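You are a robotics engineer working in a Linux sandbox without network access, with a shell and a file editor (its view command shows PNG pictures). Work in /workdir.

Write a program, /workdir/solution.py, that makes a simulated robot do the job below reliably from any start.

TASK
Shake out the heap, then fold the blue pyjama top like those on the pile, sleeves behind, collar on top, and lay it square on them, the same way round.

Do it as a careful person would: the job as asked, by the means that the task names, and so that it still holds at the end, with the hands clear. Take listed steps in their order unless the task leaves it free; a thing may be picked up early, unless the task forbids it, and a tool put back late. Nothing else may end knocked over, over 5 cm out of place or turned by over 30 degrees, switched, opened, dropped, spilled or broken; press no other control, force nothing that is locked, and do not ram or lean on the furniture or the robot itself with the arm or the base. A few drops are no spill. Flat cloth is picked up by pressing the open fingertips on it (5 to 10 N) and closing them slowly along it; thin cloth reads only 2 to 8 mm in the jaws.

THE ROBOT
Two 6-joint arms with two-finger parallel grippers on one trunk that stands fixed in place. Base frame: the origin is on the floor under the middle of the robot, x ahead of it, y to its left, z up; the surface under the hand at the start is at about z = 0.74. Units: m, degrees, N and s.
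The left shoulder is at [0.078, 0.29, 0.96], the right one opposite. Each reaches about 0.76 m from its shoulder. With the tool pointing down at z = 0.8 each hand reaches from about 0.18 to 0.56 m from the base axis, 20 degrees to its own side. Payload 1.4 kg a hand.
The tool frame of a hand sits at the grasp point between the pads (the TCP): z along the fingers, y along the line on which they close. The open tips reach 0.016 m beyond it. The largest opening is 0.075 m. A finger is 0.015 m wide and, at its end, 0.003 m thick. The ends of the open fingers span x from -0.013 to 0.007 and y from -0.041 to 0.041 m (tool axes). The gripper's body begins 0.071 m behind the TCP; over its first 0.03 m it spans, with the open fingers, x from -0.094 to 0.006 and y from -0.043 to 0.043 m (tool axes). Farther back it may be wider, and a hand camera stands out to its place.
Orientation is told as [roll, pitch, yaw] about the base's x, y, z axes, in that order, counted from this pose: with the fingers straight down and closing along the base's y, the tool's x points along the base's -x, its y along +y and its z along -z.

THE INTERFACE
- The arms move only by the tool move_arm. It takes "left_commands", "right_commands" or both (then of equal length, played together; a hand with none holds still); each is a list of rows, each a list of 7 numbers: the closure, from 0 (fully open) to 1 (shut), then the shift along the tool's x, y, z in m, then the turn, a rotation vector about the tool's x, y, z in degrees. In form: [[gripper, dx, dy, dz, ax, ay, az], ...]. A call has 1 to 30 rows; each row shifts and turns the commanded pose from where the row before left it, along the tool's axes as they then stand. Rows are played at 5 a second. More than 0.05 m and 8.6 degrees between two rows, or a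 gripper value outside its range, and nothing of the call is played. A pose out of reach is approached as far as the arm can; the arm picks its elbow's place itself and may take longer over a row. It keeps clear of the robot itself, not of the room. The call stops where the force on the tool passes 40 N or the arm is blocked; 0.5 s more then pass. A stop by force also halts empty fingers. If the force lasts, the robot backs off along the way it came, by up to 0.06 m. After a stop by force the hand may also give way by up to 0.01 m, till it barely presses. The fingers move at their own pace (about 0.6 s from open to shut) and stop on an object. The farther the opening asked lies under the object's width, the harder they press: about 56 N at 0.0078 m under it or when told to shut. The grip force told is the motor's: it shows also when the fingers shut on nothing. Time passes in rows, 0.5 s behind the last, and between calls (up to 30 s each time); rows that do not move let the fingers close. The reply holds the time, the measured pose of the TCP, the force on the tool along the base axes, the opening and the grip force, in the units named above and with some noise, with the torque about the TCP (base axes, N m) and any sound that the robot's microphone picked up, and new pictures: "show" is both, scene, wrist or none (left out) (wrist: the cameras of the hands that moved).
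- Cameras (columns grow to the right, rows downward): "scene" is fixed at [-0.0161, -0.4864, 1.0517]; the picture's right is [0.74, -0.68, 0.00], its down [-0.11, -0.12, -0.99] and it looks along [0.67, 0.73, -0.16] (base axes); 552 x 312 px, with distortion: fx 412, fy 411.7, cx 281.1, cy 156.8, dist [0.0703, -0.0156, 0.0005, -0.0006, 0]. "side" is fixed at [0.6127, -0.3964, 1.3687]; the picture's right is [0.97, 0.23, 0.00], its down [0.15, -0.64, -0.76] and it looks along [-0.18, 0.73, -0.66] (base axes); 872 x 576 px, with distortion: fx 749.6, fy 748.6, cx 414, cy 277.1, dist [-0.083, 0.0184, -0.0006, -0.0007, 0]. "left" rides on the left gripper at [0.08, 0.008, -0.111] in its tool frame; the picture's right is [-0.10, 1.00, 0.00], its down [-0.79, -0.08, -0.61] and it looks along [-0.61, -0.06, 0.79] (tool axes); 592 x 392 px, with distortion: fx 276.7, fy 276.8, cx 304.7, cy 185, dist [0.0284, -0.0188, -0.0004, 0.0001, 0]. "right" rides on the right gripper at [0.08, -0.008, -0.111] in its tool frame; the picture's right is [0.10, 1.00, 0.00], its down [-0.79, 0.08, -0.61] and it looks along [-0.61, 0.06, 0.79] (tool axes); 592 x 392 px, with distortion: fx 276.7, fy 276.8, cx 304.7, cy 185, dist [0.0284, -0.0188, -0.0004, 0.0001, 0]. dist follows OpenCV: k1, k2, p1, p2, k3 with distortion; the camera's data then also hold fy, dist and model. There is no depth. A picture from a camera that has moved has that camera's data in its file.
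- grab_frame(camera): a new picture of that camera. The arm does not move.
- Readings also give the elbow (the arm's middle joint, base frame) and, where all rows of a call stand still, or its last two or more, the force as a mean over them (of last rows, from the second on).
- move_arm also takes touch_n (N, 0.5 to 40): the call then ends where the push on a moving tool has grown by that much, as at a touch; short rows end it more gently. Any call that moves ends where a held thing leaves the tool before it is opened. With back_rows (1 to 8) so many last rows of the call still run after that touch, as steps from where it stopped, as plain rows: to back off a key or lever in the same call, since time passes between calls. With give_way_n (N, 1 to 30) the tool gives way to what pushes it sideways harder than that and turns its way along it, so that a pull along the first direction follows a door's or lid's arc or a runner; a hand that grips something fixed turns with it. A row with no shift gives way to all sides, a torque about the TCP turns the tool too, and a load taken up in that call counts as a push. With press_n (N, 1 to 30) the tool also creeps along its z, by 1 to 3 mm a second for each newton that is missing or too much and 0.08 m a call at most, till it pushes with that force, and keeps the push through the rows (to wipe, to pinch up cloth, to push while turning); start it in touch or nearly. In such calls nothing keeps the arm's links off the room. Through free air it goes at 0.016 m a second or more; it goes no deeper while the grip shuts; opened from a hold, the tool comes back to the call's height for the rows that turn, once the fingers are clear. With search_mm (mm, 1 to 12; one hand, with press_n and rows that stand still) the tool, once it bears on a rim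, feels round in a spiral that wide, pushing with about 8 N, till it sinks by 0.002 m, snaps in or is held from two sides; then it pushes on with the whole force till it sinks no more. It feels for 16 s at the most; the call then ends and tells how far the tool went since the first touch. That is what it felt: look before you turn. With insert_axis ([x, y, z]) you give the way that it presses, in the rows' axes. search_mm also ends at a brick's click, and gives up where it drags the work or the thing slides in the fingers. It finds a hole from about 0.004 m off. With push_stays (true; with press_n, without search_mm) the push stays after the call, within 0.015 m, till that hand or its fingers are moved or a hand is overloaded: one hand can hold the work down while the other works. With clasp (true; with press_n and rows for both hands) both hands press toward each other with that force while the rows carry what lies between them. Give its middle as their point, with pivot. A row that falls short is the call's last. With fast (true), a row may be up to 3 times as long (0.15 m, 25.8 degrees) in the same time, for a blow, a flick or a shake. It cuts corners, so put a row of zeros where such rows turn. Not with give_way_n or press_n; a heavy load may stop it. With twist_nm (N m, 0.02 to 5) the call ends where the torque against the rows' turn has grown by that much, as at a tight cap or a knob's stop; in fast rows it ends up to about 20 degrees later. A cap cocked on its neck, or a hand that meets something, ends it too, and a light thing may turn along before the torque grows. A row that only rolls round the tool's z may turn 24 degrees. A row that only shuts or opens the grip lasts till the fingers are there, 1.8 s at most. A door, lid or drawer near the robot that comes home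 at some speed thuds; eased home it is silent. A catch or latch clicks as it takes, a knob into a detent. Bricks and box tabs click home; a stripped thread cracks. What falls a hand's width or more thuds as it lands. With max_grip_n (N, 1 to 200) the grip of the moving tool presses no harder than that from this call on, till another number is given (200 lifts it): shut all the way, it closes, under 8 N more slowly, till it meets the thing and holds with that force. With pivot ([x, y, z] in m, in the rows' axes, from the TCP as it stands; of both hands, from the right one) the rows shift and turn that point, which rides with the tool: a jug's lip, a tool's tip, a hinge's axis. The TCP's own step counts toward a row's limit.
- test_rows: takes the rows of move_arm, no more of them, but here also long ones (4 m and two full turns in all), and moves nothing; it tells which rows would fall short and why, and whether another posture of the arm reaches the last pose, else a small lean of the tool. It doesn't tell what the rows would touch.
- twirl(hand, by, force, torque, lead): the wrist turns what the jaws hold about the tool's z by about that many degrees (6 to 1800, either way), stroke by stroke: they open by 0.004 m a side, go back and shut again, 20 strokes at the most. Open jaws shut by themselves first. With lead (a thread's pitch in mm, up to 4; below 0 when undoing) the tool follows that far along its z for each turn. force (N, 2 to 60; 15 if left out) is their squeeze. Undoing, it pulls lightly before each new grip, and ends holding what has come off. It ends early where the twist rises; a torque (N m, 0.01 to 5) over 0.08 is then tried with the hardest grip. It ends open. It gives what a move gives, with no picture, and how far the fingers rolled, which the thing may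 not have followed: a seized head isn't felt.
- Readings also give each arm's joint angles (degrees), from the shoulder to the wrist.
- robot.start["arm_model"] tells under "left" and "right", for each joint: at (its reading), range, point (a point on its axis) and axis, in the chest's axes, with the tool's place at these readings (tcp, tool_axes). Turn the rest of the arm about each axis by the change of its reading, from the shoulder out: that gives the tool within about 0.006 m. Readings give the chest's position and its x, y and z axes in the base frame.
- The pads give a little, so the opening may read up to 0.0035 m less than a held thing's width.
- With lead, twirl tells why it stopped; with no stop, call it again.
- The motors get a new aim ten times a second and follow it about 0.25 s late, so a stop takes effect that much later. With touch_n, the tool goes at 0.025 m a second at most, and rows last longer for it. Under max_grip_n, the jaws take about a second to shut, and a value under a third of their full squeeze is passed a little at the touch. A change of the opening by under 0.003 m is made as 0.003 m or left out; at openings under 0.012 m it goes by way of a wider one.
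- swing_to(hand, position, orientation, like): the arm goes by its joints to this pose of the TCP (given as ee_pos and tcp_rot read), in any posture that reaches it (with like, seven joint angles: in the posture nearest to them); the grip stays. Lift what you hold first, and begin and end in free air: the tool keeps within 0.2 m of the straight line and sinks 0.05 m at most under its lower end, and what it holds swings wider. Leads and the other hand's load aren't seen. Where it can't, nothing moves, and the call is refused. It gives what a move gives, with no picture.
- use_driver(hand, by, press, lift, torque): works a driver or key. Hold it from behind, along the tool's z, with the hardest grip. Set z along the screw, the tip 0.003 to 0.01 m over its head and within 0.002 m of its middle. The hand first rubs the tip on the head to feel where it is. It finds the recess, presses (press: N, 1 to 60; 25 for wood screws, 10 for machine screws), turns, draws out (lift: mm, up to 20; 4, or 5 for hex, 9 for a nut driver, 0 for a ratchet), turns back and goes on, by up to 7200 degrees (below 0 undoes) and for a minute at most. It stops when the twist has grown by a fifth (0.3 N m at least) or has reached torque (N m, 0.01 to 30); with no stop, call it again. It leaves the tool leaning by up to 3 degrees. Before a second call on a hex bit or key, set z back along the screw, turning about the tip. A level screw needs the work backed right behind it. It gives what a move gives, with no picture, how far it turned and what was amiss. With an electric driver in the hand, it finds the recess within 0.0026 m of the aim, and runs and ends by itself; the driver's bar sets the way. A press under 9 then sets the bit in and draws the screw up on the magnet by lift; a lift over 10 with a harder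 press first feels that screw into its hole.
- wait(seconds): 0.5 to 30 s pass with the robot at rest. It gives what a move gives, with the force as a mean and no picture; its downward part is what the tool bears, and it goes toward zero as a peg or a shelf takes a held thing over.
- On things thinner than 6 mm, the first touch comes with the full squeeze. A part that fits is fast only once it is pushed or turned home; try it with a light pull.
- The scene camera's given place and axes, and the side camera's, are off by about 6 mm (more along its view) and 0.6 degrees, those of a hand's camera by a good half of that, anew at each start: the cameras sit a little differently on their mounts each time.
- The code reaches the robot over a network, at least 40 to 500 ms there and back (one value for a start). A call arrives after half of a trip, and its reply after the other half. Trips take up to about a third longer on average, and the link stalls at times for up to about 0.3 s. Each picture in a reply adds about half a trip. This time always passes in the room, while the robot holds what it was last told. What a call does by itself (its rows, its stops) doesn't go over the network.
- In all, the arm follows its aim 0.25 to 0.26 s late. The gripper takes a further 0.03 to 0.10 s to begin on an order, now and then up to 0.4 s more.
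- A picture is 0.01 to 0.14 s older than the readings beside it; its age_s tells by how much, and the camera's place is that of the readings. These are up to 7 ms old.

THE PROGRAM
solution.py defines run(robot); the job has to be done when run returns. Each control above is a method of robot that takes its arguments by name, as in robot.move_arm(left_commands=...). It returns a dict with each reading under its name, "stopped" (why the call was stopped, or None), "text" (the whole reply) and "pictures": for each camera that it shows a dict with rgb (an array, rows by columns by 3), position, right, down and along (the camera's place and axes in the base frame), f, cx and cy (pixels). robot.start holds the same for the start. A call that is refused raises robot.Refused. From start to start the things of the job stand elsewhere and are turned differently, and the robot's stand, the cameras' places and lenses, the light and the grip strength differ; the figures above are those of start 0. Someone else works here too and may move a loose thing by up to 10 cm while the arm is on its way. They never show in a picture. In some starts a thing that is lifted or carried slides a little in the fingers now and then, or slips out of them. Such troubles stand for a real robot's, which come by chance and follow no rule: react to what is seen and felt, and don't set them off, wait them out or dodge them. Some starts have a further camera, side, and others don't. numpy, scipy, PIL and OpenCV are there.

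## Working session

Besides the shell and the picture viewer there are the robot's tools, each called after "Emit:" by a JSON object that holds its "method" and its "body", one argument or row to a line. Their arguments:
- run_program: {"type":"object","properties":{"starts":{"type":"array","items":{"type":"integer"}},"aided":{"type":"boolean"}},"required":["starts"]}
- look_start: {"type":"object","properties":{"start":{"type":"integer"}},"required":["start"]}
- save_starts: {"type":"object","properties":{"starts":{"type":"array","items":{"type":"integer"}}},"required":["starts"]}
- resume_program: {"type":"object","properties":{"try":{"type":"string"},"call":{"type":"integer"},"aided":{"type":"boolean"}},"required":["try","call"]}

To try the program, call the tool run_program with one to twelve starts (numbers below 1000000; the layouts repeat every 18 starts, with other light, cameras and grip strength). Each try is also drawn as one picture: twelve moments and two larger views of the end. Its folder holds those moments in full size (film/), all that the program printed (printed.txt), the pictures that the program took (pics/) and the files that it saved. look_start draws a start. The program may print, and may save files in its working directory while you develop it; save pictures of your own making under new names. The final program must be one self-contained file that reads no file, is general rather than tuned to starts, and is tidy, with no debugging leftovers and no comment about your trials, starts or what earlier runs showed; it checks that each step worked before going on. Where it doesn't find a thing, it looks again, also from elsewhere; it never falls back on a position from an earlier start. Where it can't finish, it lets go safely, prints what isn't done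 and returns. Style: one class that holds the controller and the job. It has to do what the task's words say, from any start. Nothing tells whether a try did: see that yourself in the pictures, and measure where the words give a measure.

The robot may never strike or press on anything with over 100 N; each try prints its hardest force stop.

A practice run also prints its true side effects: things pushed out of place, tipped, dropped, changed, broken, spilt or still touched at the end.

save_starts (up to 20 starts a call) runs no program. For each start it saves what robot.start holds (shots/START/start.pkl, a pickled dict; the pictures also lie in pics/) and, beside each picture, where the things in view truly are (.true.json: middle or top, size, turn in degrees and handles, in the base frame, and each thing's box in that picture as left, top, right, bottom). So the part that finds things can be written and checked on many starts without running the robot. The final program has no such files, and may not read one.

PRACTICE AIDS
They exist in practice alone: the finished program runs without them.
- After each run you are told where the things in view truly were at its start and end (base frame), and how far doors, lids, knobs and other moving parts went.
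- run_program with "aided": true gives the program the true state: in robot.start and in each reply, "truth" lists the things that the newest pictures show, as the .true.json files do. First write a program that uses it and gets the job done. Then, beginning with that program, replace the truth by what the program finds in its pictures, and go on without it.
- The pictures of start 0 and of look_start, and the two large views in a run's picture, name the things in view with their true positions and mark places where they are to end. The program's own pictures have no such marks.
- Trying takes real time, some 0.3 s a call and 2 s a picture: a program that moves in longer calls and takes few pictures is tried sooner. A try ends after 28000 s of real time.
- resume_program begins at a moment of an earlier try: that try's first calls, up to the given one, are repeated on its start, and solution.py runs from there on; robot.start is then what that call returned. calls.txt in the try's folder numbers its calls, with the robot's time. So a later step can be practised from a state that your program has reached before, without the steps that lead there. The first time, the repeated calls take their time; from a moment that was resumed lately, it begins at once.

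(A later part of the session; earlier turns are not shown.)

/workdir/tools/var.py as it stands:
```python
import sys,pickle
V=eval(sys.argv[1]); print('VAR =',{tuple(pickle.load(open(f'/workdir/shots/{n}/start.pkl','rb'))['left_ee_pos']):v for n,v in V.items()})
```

```bash
cd /workdir && wc -l src/*.py dev/*.py tools/* && cat src/a_head.py
```

```text
  200 src/a_head.py
  265 src/b_ctrl.py
  238 src/c_job.py
   68 src/z_debug.py
   26 dev/e1.py
   16 dev/e2.py
   55 dev/e3.py
   14 dev/e4.py
   46 dev/f1.py
   29 dev/f2.py
   22 dev/g1.py
  261 dev/lib.py
    9 dev/st14.py
    1 dev/var.py
   13 tools/col.py
   37 tools/dry.py
   18 tools/feasA.py
   19 tools/geo.py
   16 tools/mont.py
    7 tools/piles.py
   16 tools/pilesh.py
   53 tools/pnp.py
   24 tools/reach.py
   16 tools/state.py
    9 tools/tab.py
   31 tools/templ.py
   15 tools/tvis.py
    2 tools/var.py
    8 tools/vm.sh
   13 tools/zoom.py
 1547 total
"""Fold the blue pyjama top and lay it on the pile of folded tops.

The top stays face up throughout. For each fold the hands pinch the two ends of the fold line,
lift until the cloth beyond the line hangs free, and lay it down so that this part ends underneath.
The first lift takes the whole top into the air, where it is shaken out; the last one ends on the pile.

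A pose is [x, y, z, yaw, tilt, lean] of the fingertips. Tilt turns the tool about the line on which
the fingers close, so both tips stay level; lean turns it sideways.
"""
import cv2
import numpy as np
from scipy.optimize import least_squares
from scipy.spatial import cKDTree
from scipy.spatial.transform import Rotation

HANDS = ('left', 'right')
TABLE = 0.74
TIP = 0.015                       # from the TCP to the fingertips
DOWN = np.diag([-1.0, 1.0, -1.0])  # tool axes with the fingers straight down
UP = np.array([0, 0, 1.0, 0, 0, 0])

# The arm: base of each shoulder, link lengths, and the stand that carries both.
SHOULDER = {'left': np.array([0.06, 0.3, 0.96]), 'right': np.array([0.06, -0.3, 0.96])}
UPPER_ARM, FOREARM, WRIST, ELBOW_BEND = 0.264, 0.2522, 0.074, np.radians(13.76)
STAND_MIDDLE, STAND_HALF = np.array([0.04, 0, 0.83]), np.array([0.12, 0.41, 0.03])

# Balls that cover the gripper and its camera (x, y, z from the fingertips, radius), then the arm.
GRIPPER_BALLS = np.array(
    [[x, y, z, 0.008] for x in (-0.09, -0.044, 0.002) for y in (-0.042, 0.042) for z in (-0.089, -0.115)]
    + [[-0.044, 0, -0.14, 0.037], [-0.044, 0, -0.185, 0.045], [0.08, 0, -0.126, 0.02],
       [0.04, 0, -0.14, 0.012], [-0.005, 0, -0.05, 0.02]])
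RADII = np.r_[GRIPPER_BALLS[:, 3], [0.05] * 2, [0.045] * 7]

# The cut of the tops: u runs from the hem to the collar, v from the middle to the left.
HALF_CUT = np.array([(0, 0.166), (0.263, 0.166), (0.247, 0.207), (0.340, 0.263), (0.399, 0.163),
                     (0.438, 0.066), (0.450, 0.055), (0.439, 0.037), (0.434, 0)])
CUT = np.vstack([HALF_CUT, HALF_CUT[-2::-1] * [1, -1]])
LENGTH, HALF_SPAN = HALF_CUT.max(axis=0)
HALF_WIDTH = 0.089                # of a folded top
CREASE = 0.22                     # where it is folded across, so that the hem stays hidden
PILE_TOP = TABLE + 0.042
PILE_HALF = np.array([0.115, 0.095])
CREASE_GRIP = 0.14                # how far from the middle each hand pinches the crease
SIDE_GRIPS = {'left': 0.24, 'right': 0.392}   # where along the left fold each hand pinches
REACH = 0.735                     # from the left shoulder, with room to choose the hand's angles
PINCH_OPENING = 0.06
PLEAT = 0.02                      # how far a pinched fold reaches up between the fingers


# ---------------------------------------------------------------- geometry

def unit(degrees):
    return np.array([np.cos(np.radians(degrees)), np.sin(np.radians(degrees))])


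def heading_of(vector):
    return np.degrees(np.arctan2(vector[1], vector[0]))


def wrapped(degrees):
    return (degrees + 180) % 360 - 180


def dot(a, b):
    return (a * b).sum(-1)


def axes_of(poses):
    """Tool axes (as columns) of one pose or of many."""
    euler = np.asarray(poses, float)[..., [3, 5, 4]] * [1, 1, -1]
    turns = Rotation.from_euler('ZXY', euler.reshape(-1, 3), degrees=True).as_matrix()
    return (turns @ DOWN).reshape(euler.shape[:-1] + (3, 3))


def pose_of(point, axes):
    yaw, lean, tilt = Rotation.from_matrix(axes @ DOWN).as_euler('ZXY', degrees=True)
    return np.r_[point, yaw, -tilt, lean]


def posture(hand, poses):
    """For each pose: the room left to the joints' limits (degrees), and the middles of the arm's balls."""
    tip, axes = poses[..., :3], axes_of(poses)
    x, z, base = axes[..., 0], axes[..., 2], SHOULDER[hand]
    knuckle = tip - (0.1663 + TIP) * z - 0.044 * x
    azimuth = np.arctan2(knuckle[..., 1] - base[1], knuckle[..., 0] - base[0])
    out = np.stack([np.cos(azimuth), np.sin(azimuth), 0 * azimuth], -1)
    side = np.cross([0, 0, 1.0], out)
    link = z - dot(z, side)[..., None] * side
    link /= np.linalg.norm(link, axis=-1, keepdims=True) + 1e-12
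    wrist, shoulder = knuckle - WRIST * link, base + 0.02 * out
    ahead, above = dot(wrist - shoulder, out), (wrist - shoulder)[..., 2]
    span = np.hypot(ahead, above)
    bend = np.arccos(np.clip((span ** 2 - UPPER_ARM ** 2 - FOREARM ** 2) / (2 * UPPER_ARM * FOREARM), -1, 1))
    rise = np.arctan2(ahead, above) - np.arctan2(FOREARM * np.sin(bend), UPPER_ARM + FOREARM * np.cos(bend))
    pitch = np.arctan2(dot(link, out), link[..., 2]) - rise - bend - ELBOW_BEND
    swing = np.arcsin(np.clip(dot(z, side), -1, 1))
    across = np.cross(side, link)
    roll = np.arctan2(dot(np.cross(across, x), z), dot(across, x))
    joints = np.degrees(np.stack([rise, bend + ELBOW_BEND, pitch, swing, roll], -1))
    slack = np.concatenate([700 * (UPPER_ARM + FOREARM - span)[..., None],
                            [118, 175, 88, 88, 118] - abs(wrapped(joints))], -1)
    elbow = shoulder + UPPER_ARM * (out * np.sin(rise)[..., None] + np.cos(rise)[..., None] * [0, 0, 1])
    arm = ([wrist, (wrist + knuckle) / 2] + [elbow + t * (wrist - elbow) for t in (0, 0.25, 0.5, 0.75)]
           + [shoulder + t * (elbow - shoulder) for t in (0.3, 0.55, 0.8)])
    gripper = tip[..., None, :] + np.einsum('...ij,kj->...ki', axes, GRIPPER_BALLS[:, :3])
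    return slack, np.concatenate([gripper, np.stack(arm, -2)], -2)


def box_distance(points, half):
    beyond = abs(points) - half
    return np.linalg.norm(np.maximum(beyond, 0), axis=-1) + np.minimum(beyond.max(-1), 0)


def ball_gaps(one, other):
    apart = np.linalg.norm(one[..., :, None, :] - other[..., None, :, :], axis=-1)
    return (apart - RADII[:, None] - RADII).min(-1)


# ---------------------------------------------------------------- the outline of a top

def outline(**values):
    """A top on a plane: the middle of its hem, its heading, and the lines at which it is folded under."""
    return {'x': 0.0, 'y': 0.0, 'z': TABLE + 0.003, 'heading': 0.0, 'scale': 1.0, 'crease': -1.0, 'hem': -1.0,
            'left': 1.0, 'left_slant': 0.0, 'right': 1.0, 'right_slant': 0.0, **values}


def point_on(top, u, v):
    ahead, left = unit(top['heading']), unit(top['heading'] + 90)
    return np.array([top['x'], top['y']]) + top['scale'] * (np.multiply.outer(u, ahead) + np.multiply.outer(v, left))


def middle_of(top):
    return point_on(top, (LENGTH + max(top['crease'], 0)) / 2, 0)


def cloth_coordinates(top, points):
    offset = (points[..., :2] - [top['x'], top['y']]) / top['scale']
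    return offset @ unit(top['heading']), offset @ unit(top['heading'] + 90)


def fold_line(top, side, u):
    """How far from the middle the fold on that side lies."""
    return top[side] + top[side + '_slant'] * (u / LENGTH - 0.5)


def outside_by(top, points):
    """Distance of points from the outline, negative inside."""
    u, v = cloth_coordinates(top, points)
    edges = np.roll(CUT, -1, axis=0) - CUT
    du, dv = u[..., None] - CUT[:, 0], v[..., None] - CUT[:, 1]
    along = np.clip((du * edges[:, 0] + dv * edges[:, 1]) / dot(edges, edges), 0, 1)
    distance = np.hypot(du - along * edges[:, 0], dv - along * edges[:, 1]).min(-1)
    crossings = ((dv < 0) != (dv < edges[:, 1])) & (du < edges[:, 0] * dv / (edges[:, 1] + 1e-12))
    distance = np.where(crossings.sum(-1) % 2, -distance, distance)
    distance = np.minimum(distance, np.maximum(u - top['hem'], abs(v) - CUT[0, 1]))
    return np.max([distance, v - fold_line(top, 'left', u), -v - fold_line(top, 'right', u), top['crease'] - u], 0)


def rim_of(top):
    """Points all round the outline."""
    steps = np.linspace(0, 1, 12, endpoint=False)[:, None, None]
    u, v = (CUT + steps * (np.roll(CUT, -1, axis=0) - CUT)).reshape(-1, 2).T
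    u = np.maximum(u, top['crease'])
    return point_on(top, u, np.clip(v, -fold_line(top, 'right', u), fold_line(top, 'left', u)))


# ---------------------------------------------------------------- pictures

def find_colour(rgb, colour):
    """The pixels of that colour, the pixels where something may hide it, and the points of its visible edge."""
    red, green, blue = np.moveaxis(cv2.GaussianBlur(rgb.astype(np.float32), (0, 0), 0.8), 2, 0)
    total = red + green + blue + 12
    blueness, greenness = (blue - red) / total, (green - (red + blue) / 2) / total
    plain = (blueness > -0.14) & (blueness < 0.06) & (abs(greenness) < 0.05)
    light = np.percentile(total[plain], 85) if plain.any() else 0
    tint, least = (blueness, 0.08) if colour == 'blue' else (np.where(blueness > -0.12, greenness, 0), 0.06)
    kernel = np.ones((5, 5), np.uint8)
    core = cv2.erode((tint > least).astype(np.uint8), kernel)
    dark = cv2.morphologyEx((plain & (total < 0.5 * light)).astype(np.uint8), cv2.MORPH_OPEN, kernel)
    printed = ((blueness < -0.14) & (greenness > 0.03)).astype(np.uint8)
    hidden = cv2.dilate(dark | cv2.erode(printed, kernel[:3, :3]), kernel, iterations=2) > 0
    hidden[:3], hidden[-3:], hidden[:, :3], hidden[:, -3:] = True, True, True, True
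    mask = np.zeros_like(core)
    if core.sum() < 100:
        return mask > 0, hidden, np.zeros((0, 2))
    ground = plain & (total > 0.6 * light)
    level = 0.45 * np.median(tint[core > 0]) + 0.55 * (np.median(tint[ground]) if ground.any() else 0)
    found = (tint > level).astype(np.uint8) & cv2.dilate(core, kernel, iterations=3)
    contours = cv2.findContours(found, cv2.RETR_EXTERNAL, cv2.CHAIN_APPROX_NONE)[0]
    contours = [c for c in contours if len(c) > 40]
    cv2.drawContours(mask, contours, -1, 1, cv2.FILLED)
    edge = np.vstack([c[:, 0] for c in contours] + [np.zeros((0, 2), int)])
    return mask > 0, hidden, edge[~hidden[edge[:, 1], edge[:, 0]]].astype(float)


def lens_of(picture):
    matrix = [[picture['f'], 0, picture['cx']], [0, picture.get('fy', picture['f']), picture['cy']], [0, 0, 1]]
    return np.array(matrix, float), np.array(picture.get('dist', np.zeros(5)), float)
```

```bash
cd /workdir && cat src/b_ctrl.py
```

```text
class Folder:
    """Moves the arms, finds the things with the hand cameras, and does the job."""

    def __init__(self, robot):
        self.robot = robot
        self.reading = robot.start
        self.offset = {hand: np.zeros(6) for hand in HANDS}   # true tool from read tool: turn, shift
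        self.aim = {hand: self.measured(hand) for hand in HANDS}
        self.closure = {hand: float(np.clip(1 - self.opening(hand) / 0.075, 0, 1)) for hand in HANDS}
        self.holding = set()
        self.wall, self.left_wall, self.right_wall = 0.8, 0.39, -0.7
        self.pile = None

    # ------------------------------------------------------------ moving

    def read_tool(self, hand):
        axes = Rotation.from_euler('xyz', self.reading[hand + '_tcp_rot'], degrees=True).as_matrix() @ DOWN
        return self.reading[hand + '_ee_pos'] + TIP * axes[:, 2], axes

    def measured(self, hand):
        tip, axes = self.read_tool(hand)
        turn, shift = Rotation.from_rotvec(self.offset[hand][:3]).as_matrix(), self.offset[hand][3:]
        return pose_of(tip + axes @ shift, axes @ turn)

    def opening(self, hand):
        return self.reading[hand + '_grip_width']

    def rows(self, hand, poses, closures):
        """The rows of move_arm that lead from the present aim through the poses."""
        poses = np.vstack([self.aim[hand], poses])
        axes = axes_of(poses) @ Rotation.from_rotvec(-self.offset[hand][:3]).as_matrix()
        tcp = poses[:, :3] - axes @ (self.offset[hand][3:] + [0, 0, TIP])
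        shifts = np.einsum('nji,nj->ni', axes[:-1], np.diff(tcp, axis=0))
        turns = Rotation.from_matrix(axes[:-1].transpose(0, 2, 1) @ axes[1:]).as_rotvec(degrees=True)
        return np.c_[np.clip(closures, 0, 1), shifts, turns].tolist()

    def spaced(self, ways, step, turn):
        """Poses from the present aims through the ways' poses, in step for both hands."""
        keys = np.array([np.vstack([self.aim[hand], way]) for hand, way in ways.items()])
        tracks = []
        for start, end in zip(keys.transpose(1, 0, 2), keys.transpose(1, 0, 2)[1:]):
            size = max(np.linalg.norm((end - start)[:, :3], axis=1).max() / step,
                       abs(end - start)[:, 3:].sum(1).max() / turn)
            tracks.extend(np.linspace(start, end, max(int(np.ceil(size)), 1) + 1)[1:])
        return dict(zip(ways, np.array(tracks).transpose(1, 0, 2)))

    def move(self, ways, closure=None, step=0.044, rest=0, **options):
        """Go straight through the poses. Tells whether the hands got to the end."""
        tracks = self.spaced(ways, step, 8.5)
        count = len(next(iter(tracks.values())))
        closures = {}
        for hand, track in tracks.items():
            last = self.closure[hand] if closure is None or hand in self.holding else closure
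            closures[hand] = np.r_[np.linspace(self.closure[hand], last, count + 1)[1:], [last] * rest]
            tracks[hand] = np.vstack([track] + [track[-1]] * rest)
        for first in range(0, count + rest, 30):
            part = slice(first, first + 30)
            commands = {hand + '_commands': self.rows(hand, track[part], closures[hand][part])
                        for hand, track in tracks.items()}
            self.reading = self.robot.move_arm(**commands, **options)
            cut_short = self.reading.get('stopped') or any('reach' in key for key in self.reading)
            for hand, track in tracks.items():
                self.aim[hand], self.closure[hand] = track[part][-1].copy(), closures[hand][part][-1]
                if cut_short:
                    self.aim[hand] = self.measured(hand)
                    if hand not in self.holding:
                        self.closure[hand] = float(np.clip(1 - self.opening(hand) / 0.075, 0, 1))
                elif 'press_n' in options:
                    self.aim[hand][:3] = self.measured(hand)[:3] - [0, 0, 0.003]
            if cut_short:
                return False
        return True

    def stay(self, hands, rows, closure=None, **options):
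        """Rows that keep the aim, while the fingers move or the tool presses."""
        return self.move({hand: [self.aim[hand]] * rows for hand in hands}, closure, **options)

    def strain(self, tracks):
        """For each pose, how far it goes beyond the arms' reach, into the room or toward the other arm."""
        balls, terms = {}, []
        for hand in HANDS:
            slack, balls[hand] = posture(hand, tracks.get(hand, self.aim[hand]))
            if hand not in tracks:
                continue
            points = balls[hand]
            free = [box_distance(points - STAND_MIDDLE, STAND_HALF), points[..., 2] - TABLE, self.wall - points[..., 0],
                    self.left_wall - points[..., 1], points[..., 1] - self.right_wall]
            if self.pile is not None:
                u, v = cloth_coordinates(self.pile, points)
                local = np.stack([u - (LENGTH + self.pile['crease']) / 2, v, points[..., 2] - TABLE], -1)
                free.append(box_distance(local, np.r_[PILE_HALF, PILE_TOP - TABLE]))
            free = np.stack([(distance - RADII).min(-1) for distance in free], -1)
            terms += [4 * np.maximum(4 - slack, 0), 2000 * np.maximum(0.014 - free, 0)]
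        terms.append(800 * np.maximum(0.04 - ball_gaps(balls['left'], balls['right']), 0))
        return np.concatenate(terms, -1)

    def eased(self, tracks, firmness, before=None):
        """The tracks with their angles changed as little and as smoothly as the arms' limits allow."""
        hands = list(tracks)
        wanted = np.hstack([tracks[hand][:, 3:] for hand in hands])
        count, width = wanted.shape
        steps = np.eye(count) - np.eye(count, k=-1)
        smooth = np.kron(np.vstack([0.3 * steps, (steps @ steps)[1:]]), np.eye(width))
        start = np.tile(np.hstack([(before or self.aim)[hand][3:] for hand in hands]), count)
        weights = np.hstack([np.broadcast_to(firmness, (count, 3))] * len(hands)).ravel()
        stiffness = smooth.T @ smooth + np.diag(weights ** 2)
        pull = smooth.T @ smooth @ start + weights ** 2 * wanted.ravel()

        def turned(angles):
            parts = np.hsplit(angles.reshape(count, width), len(hands))
            return {hand: np.c_[tracks[hand][:, :3], part] for hand, part in zip(hands, parts)}

        def cost(angles):
            return (self.strain(turned(angles)) ** 2).sum() + angles @ stiffness @ angles - 2 * pull @ angles

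        angles, damping = wanted.ravel().copy(), 0.01
        for _ in range(60):
            strain, now = self.strain(turned(angles)), cost(angles)
            slopes = np.stack([self.strain(turned(angles + np.tile(nudge, count))) - strain
                               for nudge in 0.05 * np.eye(width)], -1) / 0.05
            matrix = stiffness.copy()
            for row, slope in enumerate(slopes):
                block = slice(row * width, (row + 1) * width)
                matrix[block, block] += slope.T @ slope
            gradient = np.einsum('nkw,nk->nw', slopes, strain).ravel() + stiffness @ angles - pull
            for _ in range(8):
                trial = angles - np.clip(np.linalg.solve(matrix + damping * np.eye(len(angles)), gradient), -6, 6)
                gain = now - cost(trial)
                if gain > 0:
                    angles, damping = trial, damping / 4
                    break
                damping = 5 * damping + 0.01
            if gain < 0.05:
                break
        return turned(angles)

    def follow(self, ways, closure=None, step=0.03, rest=0, exact=False, firmness=(0.4, 0.12, 0.1)):
        """Go through the poses with angles that suit the arms; with exact, the last angles are kept."""
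        for _ in range(3):
            tracks = self.spaced(ways, step, 8.0)
            weights = np.tile(firmness, (len(next(iter(tracks.values()))), 1))
            if exact:
                weights[-1] = 100
            done = self.move(self.eased(tracks, weights), closure, rest=rest)
            if done or any(self.opening(hand) < 0.001 for hand in self.holding):
                return done
            missed = sum(np.linalg.norm(track[:, :3] - self.aim[hand][:3], axis=1) for hand, track in tracks.items())
            ways = {hand: track[min(missed.argmin() + 2, len(track) - 1):] for hand, track in tracks.items()}
        return False

    # ------------------------------------------------------------ seeing

    def view(self, hand, picture):
        """A picture with its camera's place and axes in the frame of the tool as it is read."""
        tip, axes = self.read_tool(hand)
        return {'hand': hand, 'rgb': picture['rgb'], 'lens': lens_of(picture), 'tip': tip, 'axes': axes,
                'place': axes.T @ (picture['position'] - tip),
                'frame': axes.T @ np.array([picture['right'], picture['down'], picture['along']], float).T}

    def snap(self, hands=HANDS):
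        views = []
        for hand in hands:
            picture = self.robot.grab_frame(camera=hand)['pictures'][hand]
            views.append(self.view(hand, picture))
        return views

    @staticmethod
    def camera_of(view, offset):
        turn = Rotation.from_rotvec(offset[:3]).as_matrix()
        return view['tip'] + view['axes'] @ (offset[3:] + turn @ view['place']), view['axes'] @ turn @ view['frame']

    def on_plane(self, view, offset, directions, z):
        place, frame = self.camera_of(view, offset)
        sight = directions @ frame.T
        return place[:2] + sight[:, :2] * (z - place[2]) / np.minimum(sight[:, 2:], -0.05)

    def survey(self, views, colour, z, cell=0.005):
        """A map of the plane at height z: 1 where the colour is seen, -1 where it is not, 0 where hidden."""
        grid = np.stack(np.meshgrid(np.arange(-0.2, 1.1, cell), np.arange(-1.0, 0.8, cell), indexing='ij'), -1)
        votes = np.zeros(grid.shape[:2], np.float32)
        for view in views:
            mask, hidden, _ = find_colour(view['rgb'], colour)
            place, frame = self.camera_of(view, self.offset[view['hand']])
            local = (np.dstack([grid, np.full(votes.shape, z)]) - place) @ frame
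            near = np.hypot(local[..., 0], local[..., 1]) < 1.4 * local[..., 2]
            pixels = np.full(grid.shape, -1, np.float32)
            pixels[near] = cv2.projectPoints(local[near], np.zeros(3), np.zeros(3), *view['lens'])[0][:, 0]
            seen = np.where(mask, 1, np.where(hidden, 0, -0.7)).astype(np.float32)
            votes += cv2.remap(seen, pixels, None, cv2.INTER_NEAREST)
        return grid, np.sign(votes)

    def search(self, views, colour, top, headings, cell=0.005):
        """The outline at the places and headings where it covers the colour best, the best first."""
        grid, votes = self.survey(views, colour, top['z'], cell)
        middle_u = (LENGTH + max(top['crease'], 0)) / 2
        half = int((LENGTH - middle_u + 0.09) / cell)
        patch = (np.stack(np.mgrid[-half:half + 1, -half:half + 1], -1)) * cell
        found = []
        for heading in headings:
            x, y = -middle_u * unit(heading)
            inside = outside_by({**top, 'x': x, 'y': y, 'heading': heading}, patch) < 0
            scores = cv2.matchTemplate(votes, inside.astype(np.float32), cv2.TM_CCORR)
            row, column = np.unravel_index(scores.argmax(), scores.shape)
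            x, y = grid[row + half, column + half] + [x, y]
            found.append((scores[row, column], {**top, 'x': x, 'y': y, 'heading': float(heading)}))
        return [shape for _, shape in sorted(found, key=lambda pair: -pair[0])]

    def locate(self, views, colour, top, spread, turn, calibrate=False):
        """The best fit of the outline anywhere on the table, turned by up to turn degrees."""
        guesses = []
        for guess in self.search(views, colour, top, top['heading'] + np.arange(-turn, turn + 1, 10)):
            if all(abs(wrapped(guess['heading'] - other['heading'])) > 25 for other in guesses):
                guesses.append(guess)
        fits = [self.fit(views, colour, guess, spread, calibrate) for guess in guesses[:6]]
        return max(fits, key=lambda shape: shape['seen'] + shape['agrees'])

    def fit(self, views, colour, top, spread, calibrate=False, around=None):
        """Fit the outline to the colour's edges. Spread names the values to fit and how far each may be off.

        With calibrate, the offsets of the true tools from the read ones are fitted too; with around, only
        edges near that point count. The result tells how much of the outline was seen, how much of the
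        edge agrees, and how far any of it sticks out.
        """
        rays = []
        for view in views:
            edge = find_colour(view['rgb'], colour)[2]
            if len(edge) < 30:
                continue
            directions = np.c_[cv2.undistortPoints(edge[:, None], *view['lens'])[:, 0], np.ones(len(edge))]
            if around is not None:
                spots = self.on_plane(view, self.offset[view['hand']], directions, top['z'])
                directions = directions[np.linalg.norm(spots - around, axis=1) < 0.16]
            if len(directions) >= 30:
                rays.append((view, directions[::1 + len(directions) // 300]))
        if not rays:
            return {**top, 'seen': 0.0, 'agrees': 0.0, 'sticks_out': 0.0}
        spread = {'x': 0.05, 'y': 0.05, 'heading': 10.0, **spread}
        tools = np.tile(np.r_[[np.radians(3)] * 3, [0.003] * 3], 2 * calibrate)
        sigmas = np.r_[list(spread.values()), tools, [np.radians(0.35)] * 3 * len(rays)]

        def unpack(guess):
            values, offsets, wobbles = np.split(guess * sigmas, [len(spread), len(spread) + len(tools)])
            shape = {**top, **{name: top[name] + value for name, value in zip(spread, values)}}
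            offsets = dict(zip(HANDS, offsets.reshape(2, 6))) if calibrate else self.offset
            edges = [self.on_plane(view, offsets[view['hand']] + np.r_[wobble, 0, 0, 0], directions, shape['z'])
                     for (view, directions), wobble in zip(rays, wobbles.reshape(-1, 3))]
            return shape, offsets, np.vstack(edges)

        def misfit(guess, tolerance):
            shape, _, edges = unpack(guess)
            distance = outside_by(shape, edges)
            return np.r_[300 * distance / np.sqrt(1 + (distance / tolerance) ** 2), guess]

        guess = np.zeros(len(sigmas))
        for tolerance in (0.04, 0.012, 0.004):
            guess = least_squares(misfit, guess, args=(tolerance,), max_nfev=15, ftol=1e-4).x
        shape, offsets, edges = unpack(guess)
        distance = outside_by(shape, edges)
        shape['seen'] = np.mean(cKDTree(edges).query(rim_of(shape))[0] < 0.012)
        shape['agrees'] = np.mean(abs(distance) < 0.008)
        shape['sticks_out'] = np.percentile(distance, 98)
        if calibrate:
            shape['offsets'] = offsets
        return shape
```

```bash
cd /workdir && cat src/c_job.py; cat dev/f2.py; cat dev/var.py; cat src/z_debug.py; cat mk.sh
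```

```text
    def look_over(self, near, y, yaw=0.0):
        """Both cameras look over the table from the line x = near on, at either side of y."""
        y = np.clip(y, -0.15, 0.12)
        self.follow({hand: [max(near + 0.03, 0.22), y + side * 0.17, 0.99, yaw, -5, 0] for hand, side in zip(HANDS, (1, -1))},
                    closure=1, step=0.044, rest=2)
        return self.snap()

    def find_top(self, expected, spread, seen=0.7, agrees=0.8):
        """Look for the blue top on the table, from further places too until its outline is clear."""
        views = []
        for shift, yaw in ((0, 0), (0.08, -25), (-0.08, 25)):
            near = np.clip(rim_of(expected)[:, 0].min(), 0.17, 0.36)
            views += self.look_over(near, middle_of(expected)[1] + shift, yaw)
            top = self.locate(views, 'blue', expected, spread, 30)
            if top['seen'] > seen and top['agrees'] > agrees:
                break
        return top

    def look_at_pile(self, pile, shift=0.0, yaw=0.0):
        x, y = middle_of(pile)
        self.follow({'left': [0.3, 0.1, 1.03, -30, 10, 0], 'right': [max(x - 0.09, 0.25), y + shift, 1.0, yaw, -12, 0]},
                    closure=1, step=0.044, rest=2)
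        return self.snap(['right'])

    def find_pile(self):
        """Look for the top of the pile, from further places too until its outline is clear."""
        pile = self.pile or outline(z=PILE_TOP - 0.005, crease=0.233, left=HALF_WIDTH, right=HALF_WIDTH, x=0.05, y=-0.38)
        views = []
        for shift, yaw in ((0, 0), (0.08, -25), (-0.04, 15)):
            views += self.look_at_pile(pile, shift, yaw)
            found = self.locate(views, 'green', {**pile, 'scale': 1.0}, {'scale': 0.03}, 60)
            if found['seen'] > 0.7 and found['agrees'] > 0.8:
                self.pile = found
                return found
        raise RuntimeError('the pile was not found')

    def calibrate(self):
        """Find the top lying open, and with it how the true tools are turned against the read ones."""
        views = [self.view(hand, self.robot.start['pictures'][hand]) for hand in HANDS]
        top = self.locate(views, 'blue', outline(), {'scale': 0.003}, 180, calibrate=True)
        x, y = middle_of(top) if top['agrees'] > 0.7 else (0.45, 0.0)
        self.wall = x + LENGTH / 2
        for shift, yaw in ((0, 0), (0.08, -25), (-0.08, 25)):
            views += self.look_over(max(x - LENGTH / 2, 0.17), y + shift, yaw)
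            views += self.look_over(x - 0.06, y + shift, yaw)
            top = self.locate(views, 'blue', outline(), {'scale': 0.003}, 180, calibrate=True)
            if top['seen'] > 0.8 and top['agrees'] > 0.85:
                self.offset = top.pop('offsets')
                self.aim = {hand: self.measured(hand) for hand in HANDS}
                self.wall = rim_of(top)[:, 0].max()
                return top
            views = []
        raise RuntimeError('the blue top was not found lying open')

    # ------------------------------------------------------------ handling cloth

    def pinch_poses(self, wanted):
        """The poses with level fingertips that are nearest to the wanted ones and within the arms' limits."""
        turns, tilts = (grid.ravel() for grid in np.meshgrid(np.arange(-40, 41, 4), np.arange(-44, 47, 2)))
        poses = dict(wanted)
        for hand in list(wanted) * len(wanted):
            trials = np.c_[np.tile(wanted[hand][:3], (len(turns), 1)), wanted[hand][3] + turns, tilts, 0 * tilts]
            cost = 0.06 * turns ** 2 + 0.01 * (tilts - wanted[hand][4]) ** 2
            for height in (0, 0.04):
                tracks = {**{other: np.tile(pose, (len(turns), 1)) for other, pose in poses.items()}, hand: trials}
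                cost = cost + (self.strain({name: track + height * UP for name, track in tracks.items()}) ** 2).sum(-1)
            poses[hand] = trials[cost.argmin()]
        return poses

    def pinch(self, top, places, yaw, opening=PINCH_OPENING, press=7):
        """Pinch the cloth at the places {hand: (u, v, tilt)} of the outline. Returns (u, v) of where it is held."""
        spots = self.pinch_poses({hand: np.r_[point_on(top, u, v), top['z'] - 0.003, yaw, tilt, 0]
                                  for hand, (u, v, tilt) in places.items()})
        self.follow({hand: spot + 0.06 * UP for hand, spot in spots.items()}, 1 - opening / 0.075, 0.04, 2, exact=True)
        seen = {}
        for view in self.snap():
            hand = view['hand']
            near = self.fit([view], 'blue', top, {'x': 0.005, 'y': 0.005, 'heading': 0.5}, around=spots[hand][:2])
            seen[hand] = near if near['agrees'] > 0.6 else top
            spots[hand][:2] = point_on(seen[hand], *places[hand][:2])
        self.move({hand: spot + 0.018 * UP for hand, spot in spots.items()}, step=0.02, rest=2)
        self.aim = {hand: self.measured(hand) for hand in HANDS}
        self.move({hand: spot + np.r_[-0.015 * axes_of(spot)[:2, 2], 0.008, 0, 0, 0] for hand, spot in spots.items()}, rest=1)
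        self.stay(HANDS, 6, press_n=press)
        for rows in (5, 3, 3):
            if self.stay(HANDS, rows, closure=1, rest=1, press_n=press):
                break
        self.holding = {hand for hand in HANDS if 0.001 < self.opening(hand) < 0.02}
        if len(self.holding) < 2:
            raise RuntimeError('a pinch did not take')
        return {hand: cloth_coordinates(seen[hand], self.measured(hand)) for hand in HANDS}

    def carry(self, ways, step=0.025, rest=0):
        self.follow(ways, step=step, rest=rest)
        if any(self.opening(hand) < 0.001 for hand in HANDS):
            raise RuntimeError('the top slipped from a hand')

    def held_fold(self):
        """Middle and direction of the line from the right hand to the left, and its length."""
        left, right = (self.measured(hand)[:2] for hand in HANDS)
        return (left + right) / 2, heading_of(left - right), np.linalg.norm(left - right)

    @staticmethod
    def spanned(keys, span, angles):
        """Ways for both hands, a span apart, through keys of [x, y, z, direction] of the line between them."""
        return {hand: [[*(key[:2] + side * span / 2 * unit(key[3])), key[2], key[3] + angles[hand][0], *angles[hand][1:]]
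                       for key in np.array(keys, float)] for hand, side in zip(HANDS, (1, -1))}

    def trim(self):
        """Take the arms' sag out of the aims that follow."""
        for hand in HANDS:
            self.aim[hand][:3] = self.measured(hand)[:3]

    def release(self, outward):
        """Open, and draw the fingers off outward so that the pleats fall flat."""
        self.holding.clear()
        self.stay(HANDS, 1, closure=0.45, rest=2)
        self.follow({hand: [self.aim[hand] + np.r_[0.03 * outward, height, 0, 0, 0] for height in (0.03, 0.11)]
                     for hand in HANDS}, step=0.02)

    # ------------------------------------------------------------ moving the pile

    @staticmethod
    def moved(pile, middle, heading):
        turned = {**pile, 'heading': heading}
        x, y = middle - middle_of(turned) + [pile['x'], pile['y']]
        return {**turned, 'x': x, 'y': y}

    @staticmethod
    def on_pile(pile, ahead, left):
        return middle_of(pile) + np.multiply.outer(ahead, unit(pile['heading'])) + np.multiply.outer(left, unit(pile['heading'] + 90))

    def place_in_reach(self, pile):
        """The pile moved just so far that the left hand reaches over all of it."""
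        middle = middle_of(pile)
        for distance in np.arange(0, 0.4, 0.01):
            heading = pile['heading'] - np.clip(110 * distance, 0, max(pile['heading'] + 22, 0))
            across = (heading + pile['heading']) / 2 + 90
            way = heading_of([np.clip(middle[0], 0.39, self.wall - 0.25) - middle[0], distance])
            goal = self.moved(pile, middle + distance * unit(np.clip(way, across - 22, across + 22)), heading)
            if np.linalg.norm(self.on_pile(goal, -0.093, -HALF_WIDTH) - SHOULDER['left'][:2]) < REACH:
                break
        return goal

    def push_pile(self, goal):
        """Slide the pile with the right fingertips, from the spot on its side that also turns it as wanted."""
        pile, turn = self.pile, goal['heading'] - self.pile['heading']
        side = np.sign((middle_of(goal) - middle_of(pile)) @ unit(pile['heading'] + 90))
        spots = np.linspace(-0.06, 0.06, 49)
        starts, ends = (self.on_pile(shape, spots, -side * PILE_HALF[1]) for shape in (pile, goal))
        levers, ways = (starts + ends - middle_of(pile) - middle_of(goal)) / 2, ends - starts
        turns = (levers[:, 0] * ways[:, 1] - levers[:, 1] * ways[:, 0]) / (0.08 ** 2 + dot(levers, levers))
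        best = abs(np.degrees(turns) - turn).argmin()
        clear = -side * unit(pile['heading'] + 90)
        angles = pile['heading'], np.clip(200 * (starts[best, 0] - 0.32), 0, 38), -6 if side > 0 else -36
        pose = lambda point, gap, height: np.r_[point + gap * clear, TABLE + height, angles]
        firm = (0.4, 0.05, 0.6)
        self.follow({'right': pose(starts[best], 0.03, 0.11)}, closure=1, step=0.044, firmness=firm)
        self.pile = None
        self.follow({'right': pose(starts[best], 0.03, 0.025)}, step=0.02, rest=1, firmness=firm)
        self.aim['right'][:3] = self.measured('right')[:3]
        self.follow({'right': [pose(starts[best], 0.02, 0.012), pose(ends[best], 0, 0.012)]}, step=0.012, rest=1, firmness=firm)
        self.follow({'right': [pose(ends[best], 0.025, 0.02), pose(ends[best], 0.035, 0.12)]}, firmness=firm)
        self.pile = goal

    # ------------------------------------------------------------ the job

    def shake_and_fold_across(self, top, grip=CREASE_GRIP):
        """Lift the top by its crease, shake it, and lay it down, collar to the right, on its hem half."""
        self.pinch(top, {'left': (CREASE, grip, 0), 'right': (CREASE, -grip, 0)}, top['heading'] + 90)
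        (x, y), direction, span = self.held_fold()
        span += 0.004
        angles = {hand: (0, self.measured(hand)[4], 0) for hand in HANDS}
        self.carry(self.spanned([[x, y, TABLE + 0.04, direction], [x - 0.02, y, 1.03, direction]], span, angles))
        hang = dict(self.aim)
        self.move({hand: [hang[hand] + [0.035, 0, -0.02, 0, 0, 0], hang[hand]] * 3
                   for hand in HANDS}, step=0.046, rest=4)
        heading, middle = -85, np.array([np.clip(self.wall - 0.26, 0.405, 0.44), 0.0])
        key = lambda way, height: [*(middle + way * unit(heading)), TABLE + height, heading + 90]
        self.carry(self.spanned([key(0.13, 0.26)], span, angles), rest=4)
        self.trim()
        angles = {hand: (0, tilt, -25) for hand, (_, tilt, _) in angles.items()}
        self.carry(self.spanned([key(0.125, 0.212), key(-0.02, 0.083)], span, angles), 0.015)
        self.trim()
        self.carry(self.spanned([key(-0.075, 0.028), key(-0.115 + PLEAT, 0.02)], span, angles), 0.015)
        self.release(-unit(heading))
        return self.moved(outline(z=TABLE + 0.005, crease=CREASE - 0.003, hem=2 * CREASE - 0.01), middle, heading)

    def pile_seen_by_hands(self):
        """The pile as each hand sees it from where it will let go."""
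        pile = self.pile
        spots = {hand: self.on_pile(pile, u - (LENGTH + CREASE) / 2, HALF_WIDTH) for hand, u in SIDE_GRIPS.items()}
        self.follow({hand: np.r_[spots[hand], PILE_TOP + 0.08, pile['heading'], tilt, lean]
                     for hand, tilt, lean in (('left', 14, -35), ('right', -14, -20))}, closure=0.2, step=0.04, rest=2)
        seen = {}
        for view in self.snap():
            near = self.fit([view], 'green', {**pile, 'scale': 1.0}, {'x': 0.02, 'y': 0.02, 'heading': 1.5, 'scale': 0.03},
                            around=spots[view['hand']])
            seen[view['hand']] = near if near['agrees'] > 0.7 else pile
        return seen

    def fold_sides_onto_pile(self, top, piles, higher=0.02, **pinching):
        """Lift the top by its left fold line and lay it on the pile, to the right and back, sleeves underneath."""
        held = self.pinch(top, {'left': (SIDE_GRIPS['left'], HALF_WIDTH, 14), 'right': (SIDE_GRIPS['right'], HALF_WIDTH, -14)},
                          top['heading'], **pinching)
        (x, y), direction, span = self.held_fold()
        tilts = {hand: self.measured(hand)[4] for hand in HANDS}
        angles = {hand: (-180, tilts[hand], 0) for hand in HANDS}
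        self.carry(self.spanned([[x, y, TABLE + 0.04, direction], [x - 0.06, y, 0.98, direction], [0.42, y - 0.03, 1.14, direction + 15]],
                                span + 0.004, angles))
        heading = self.pile['heading']

        def over_pile(*keys):
            return {hand: [np.r_[self.on_pile(piles[hand], held[hand][0] - (LENGTH + CREASE) / 2 + taut, left), PILE_TOP + height,
                                 heading, tilts[hand] + rising * max(height - 0.08, 0), lean] for left, height in keys]
                    for hand, taut, rising, lean in (('left', -0.002, 30, -45), ('right', 0.002, 100, -20))}

        self.carry(over_pile((0.13, 0.37)), rest=4)
        self.trim()
        self.carry(over_pile((0.125, 0.335), (-0.04, 0.195 + higher)), 0.02)
        self.trim()
        self.carry(over_pile((-0.089, 0.158 + higher)), 0.015, rest=2)
        self.carry(over_pile((0.03, 0.05)), 0.015)
        self.trim()
        self.carry(over_pile((0.05, 0.032), (0.076, 0.024)), 0.015)
        self.release(unit(heading + 90))

    def do_job(self):
        top = self.calibrate()
        self.right_wall = rim_of(self.find_pile())[:, 1].min() - 0.08
        top = self.shake_and_fold_across(self.find_top(top, {'scale': 0.003}))


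def run(robot):
    try:
        Folder(robot).do_job()
    except RuntimeError as problem:
        print('Not done:', problem)
def variant(s):
    f = list(s.robot.start['left_ee_pos']); return VAR.get(tuple(f), {})
def tell(s, tag, cams=('side', 'scene')):
    s.n += 1; s.shot(tag, cams)
    if s.dry: return
    T = s.thing('blue')
    if T: print('  TELL', s.n, tag, T.get('own_corners'), 'neck', T.get('neck'), 'top', T.get('top_z'), 'corners', T.get('corners'))
    for c in ('green', 'red'):
        T = s.thing(c)
        if T: print('     ', c, T['centre'], T['yaw'] + 90)
def main(s):
    V = variant(s); print('VARIANT', V)
    top = s.calibrate()
    s.right_wall = rim_of(s.find_pile())[:, 1].min() - 0.08
    top = s.shake_and_fold_across(s.find_top(top, {'scale': 0.003}), V.get('grip', 0.14))
    home = s.find_pile(); tell(s, 'crossed')
    for _ in range(2):
        goal = s.place_in_reach(s.pile); d = np.linalg.norm(middle_of(goal) - middle_of(s.pile)); print('GOAL', middle_of(goal), goal['heading'], d)
        if d < 0.025: break
        s.push_pile(goal); s.find_pile(); tell(s, 'pushed')
    piles = s.pile_seen_by_hands()
    for h in HANDS: print('  PILE', h, brief(piles[h]), middle_of(piles[h]))
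    s.follow({h: s.aim[h] + 0.1 * UP for h in HANDS}, step=0.044)
    top = s.find_top(top, {'scale': 0.005, 'crease': 0.02, 'hem': 0.02}, 0.5, 0.5)
    s.fold_sides_onto_pile(top, piles, **V.get('pinch', {}))
    s.locate(s.look_at_pile(s.pile), 'blue', {**s.pile, 'z': PILE_TOP + 0.012}, {'left': 0.02, 'right': 0.02, 'crease': 0.02}, 10); tell(s, 'laid')
    if np.linalg.norm(middle_of(home) - middle_of(s.pile)) > 0.02:
        s.push_pile(home); s.locate(s.look_at_pile(s.pile), 'blue', {**s.pile, 'z': PILE_TOP + 0.012}, {'left': 0.02, 'right': 0.02, 'crease': 0.02}, 10)
    tell(s, 'back')
VAR = {(0.3009, 0.1446, 0.992): {'pinch': {'opening': 0.075}}, (0.2601, 0.0841, 0.998): {'pinch': {'opening': 0.075}}, (0.3009, 0.1443, 0.9986): {'pinch': {'opening': 0.075}, 'grip': 0.12}, (0.2947, 0.1576, 0.9915): {'pinch': {'press': 10}}, (0.3165, 0.1122, 0.9524): {'pinch': {'press': 10}, 'grip': 0.12}, (0.3259, 0.2257, 0.991): {'pinch': {'press': 10}}, (0.3014, 0.1485, 1.0104): {'grip': 0.12}, (0.3008, 0.1486, 1.003): {'grip': 0.12}, (0.3016, 0.1469, 0.9815): {'grip': 0.155}, (0.3228, 0.0941, 0.9523): {'grip': 0.155}}


# ================= DEV ONLY =================
import pickle, time, sys
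np.set_printoptions(precision=3, suppress=True, linewidth=200)
def brief(t):
    return ' '.join(f"{k}={t[k]:.3f}" for k in t if k != 'offsets' and t[k] not in (1.0, -1.0, 0.0))
class Dev(Folder):
    def __init__(s, robot):
        super().__init__(robot); s.log = []; s.n = 0; s.truth = robot.start.get('truth'); s.dry = type(robot).__name__ == 'Fake'; s.film = False
    def who(s):
        f = sys._getframe(2); out = []
        while f and len(out) < 4:
            if f.f_code.co_name not in ('move', 'follow', 'stay', 'run', 'do_job', 'main', '<module>', 'pinch_') and f.f_code.co_filename == __file__: out.append(f.f_code.co_name)
            f = f.f_back
        return out
    def shot(s, tag, cams=('side',)):
        if s.dry: return
        for c in cams:
            try: r = s.robot.grab_frame(camera=c)
            except s.robot.Refused: continue
            if r.get('truth'): s.truth = r['truth']
            if c in r['pictures']: cv2.imwrite(f'v_{s.n:03d}_{tag}_{c}.jpg', r['pictures'][c]['rgb'][:, :, ::-1])
    def thing(s, n):
        return next((t for t in s.truth or [] if n in t['name']), None)
    def move(s, ways, closure=None, step=0.044, rest=0, **o):
        tr = s.spaced(ways, step, 8.5); st = s.strain(tr); who = s.who(); s.n += 1
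        ok = super().move(ways, closure, step, rest, **o)
        out = f"#{s.n} {s.reading['time_s']:.0f}s {who[0][:8] if who else ''} n{len(st)}"
        if st.max() > 14: out += f" STRAIN {st.max():.0f}@{np.unravel_index(st.argmax(), st.shape)}".replace('np.int64', '')
        for h in ways:
            m = s.measured(h); out += f" |{h[0]} {m[:3]} {m[3:].round()} e{((m - s.aim[h])[:3] * 1000).round()} F{s.reading[h + '_wrist_force'][2]:.0f} w{s.opening(h) * 1000:.1f}"
            if 'press_n' in o: out += f" T{axes_of(m)[:, 0] @ s.reading[h + '_wrist_torque']:.2f} lean{m[5]:.1f}"
        if not ok: out += f" STOP {s.reading.get('stopped')} {[(k, s.reading[k]) for k in s.reading if 'reach' in k]}"
        print(out)
        if who and (who[0] in ('carry', 'release', 'push_pile', 'shake_and_fold_across') or (who[0] == 'pinch' and closure == 1)):
            s.shot(who[0][:7], ('side', 'scene') if who[0] == 'carry' else ('side',))
            T = s.thing('blue')
            if T and who[0] == 'carry': print('      hem', T.get('own_corners', [])[:2], 'slv', T.get('own_corners', [])[2:], 'neck', T.get('neck'))
            if who[0] == 'carry' and rest == 4 and not s.dry: s.snap()
        return ok
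    def snap(s, hands=HANDS):
        if s.dry: return [{'hand': h} for h in hands]
        V = super().snap(hands); s.log.append(('views', s.n, V, s.offset))
        for v in V: cv2.imwrite(f"v_{s.n:03d}_look_{v['hand']}.jpg", v['rgb'][:, :, ::-1])
        return V
    def fit(s, views, colour, top, spread, calibrate=False, around=None):
        if s.dry: return {**top, 'seen': 1, 'agrees': 1, 'sticks_out': 0}
        t = super().fit(views, colour, top, spread, calibrate, around)
        if around is not None:
            uv = cloth_coordinates(top, around); print(f"   near {views[0]['hand']} d{((point_on(t, *uv) - around) * 1000).round(1)} agrees {t['agrees']:.2f}")
        return t
    def locate(s, views, colour, top, spread, turn, calibrate=False):
        if s.dry: return s.robot.locate(s, colour, top, calibrate)
        t = super().locate(views, colour, top, spread, turn, calibrate); s.log.append(('locate', s.n, colour, t, top))
        print('  SEE', colour, brief(t), 'mid', middle_of(t), *([np.r_[np.degrees(v[:3]), v[3:] * 1000].round(1) for v in t['offsets'].values()] if calibrate and 'offsets' in t else []))
        if s.truth is not None:
            s.shot('see'); T = s.thing(colour)
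            if T: print('  TRUE', *(f'{k}={T[k]}' for k in ('centre', 'yaw', 'neck') if k in T), T.get('own_corners', '')[:2], 'neck seen', point_on(t, 0.434, 0))
        return t
def run(robot):
    b = Dev(robot); t = time.time(); out = sys.stdout
    if not b.dry: sys.stdout = open('log.txt', 'w', buffering=1)
    try: (main if 'main' in globals() else Dev.do_job)(b)
    except RuntimeError as problem: print('Not done:', problem, file=out)
    finally:
        sys.stdout = out
        b.shot('end', ('side', 'scene')); pickle.dump(b.log, open('log.pkl', 'wb')); print('real', round(time.time() - t))
#!/bin/bash
# mk.sh final | mk.sh dev [extra.py]
cd /workdir
if [ "$1" = final ]; then cat src/a_head.py src/b_ctrl.py src/c_job.py > solution.py
else shift; cat src/a_head.py src/b_ctrl.py src/c_job.py src/z_debug.py "$@" > solution.py; fi
python3 -m py_compile solution.py
```

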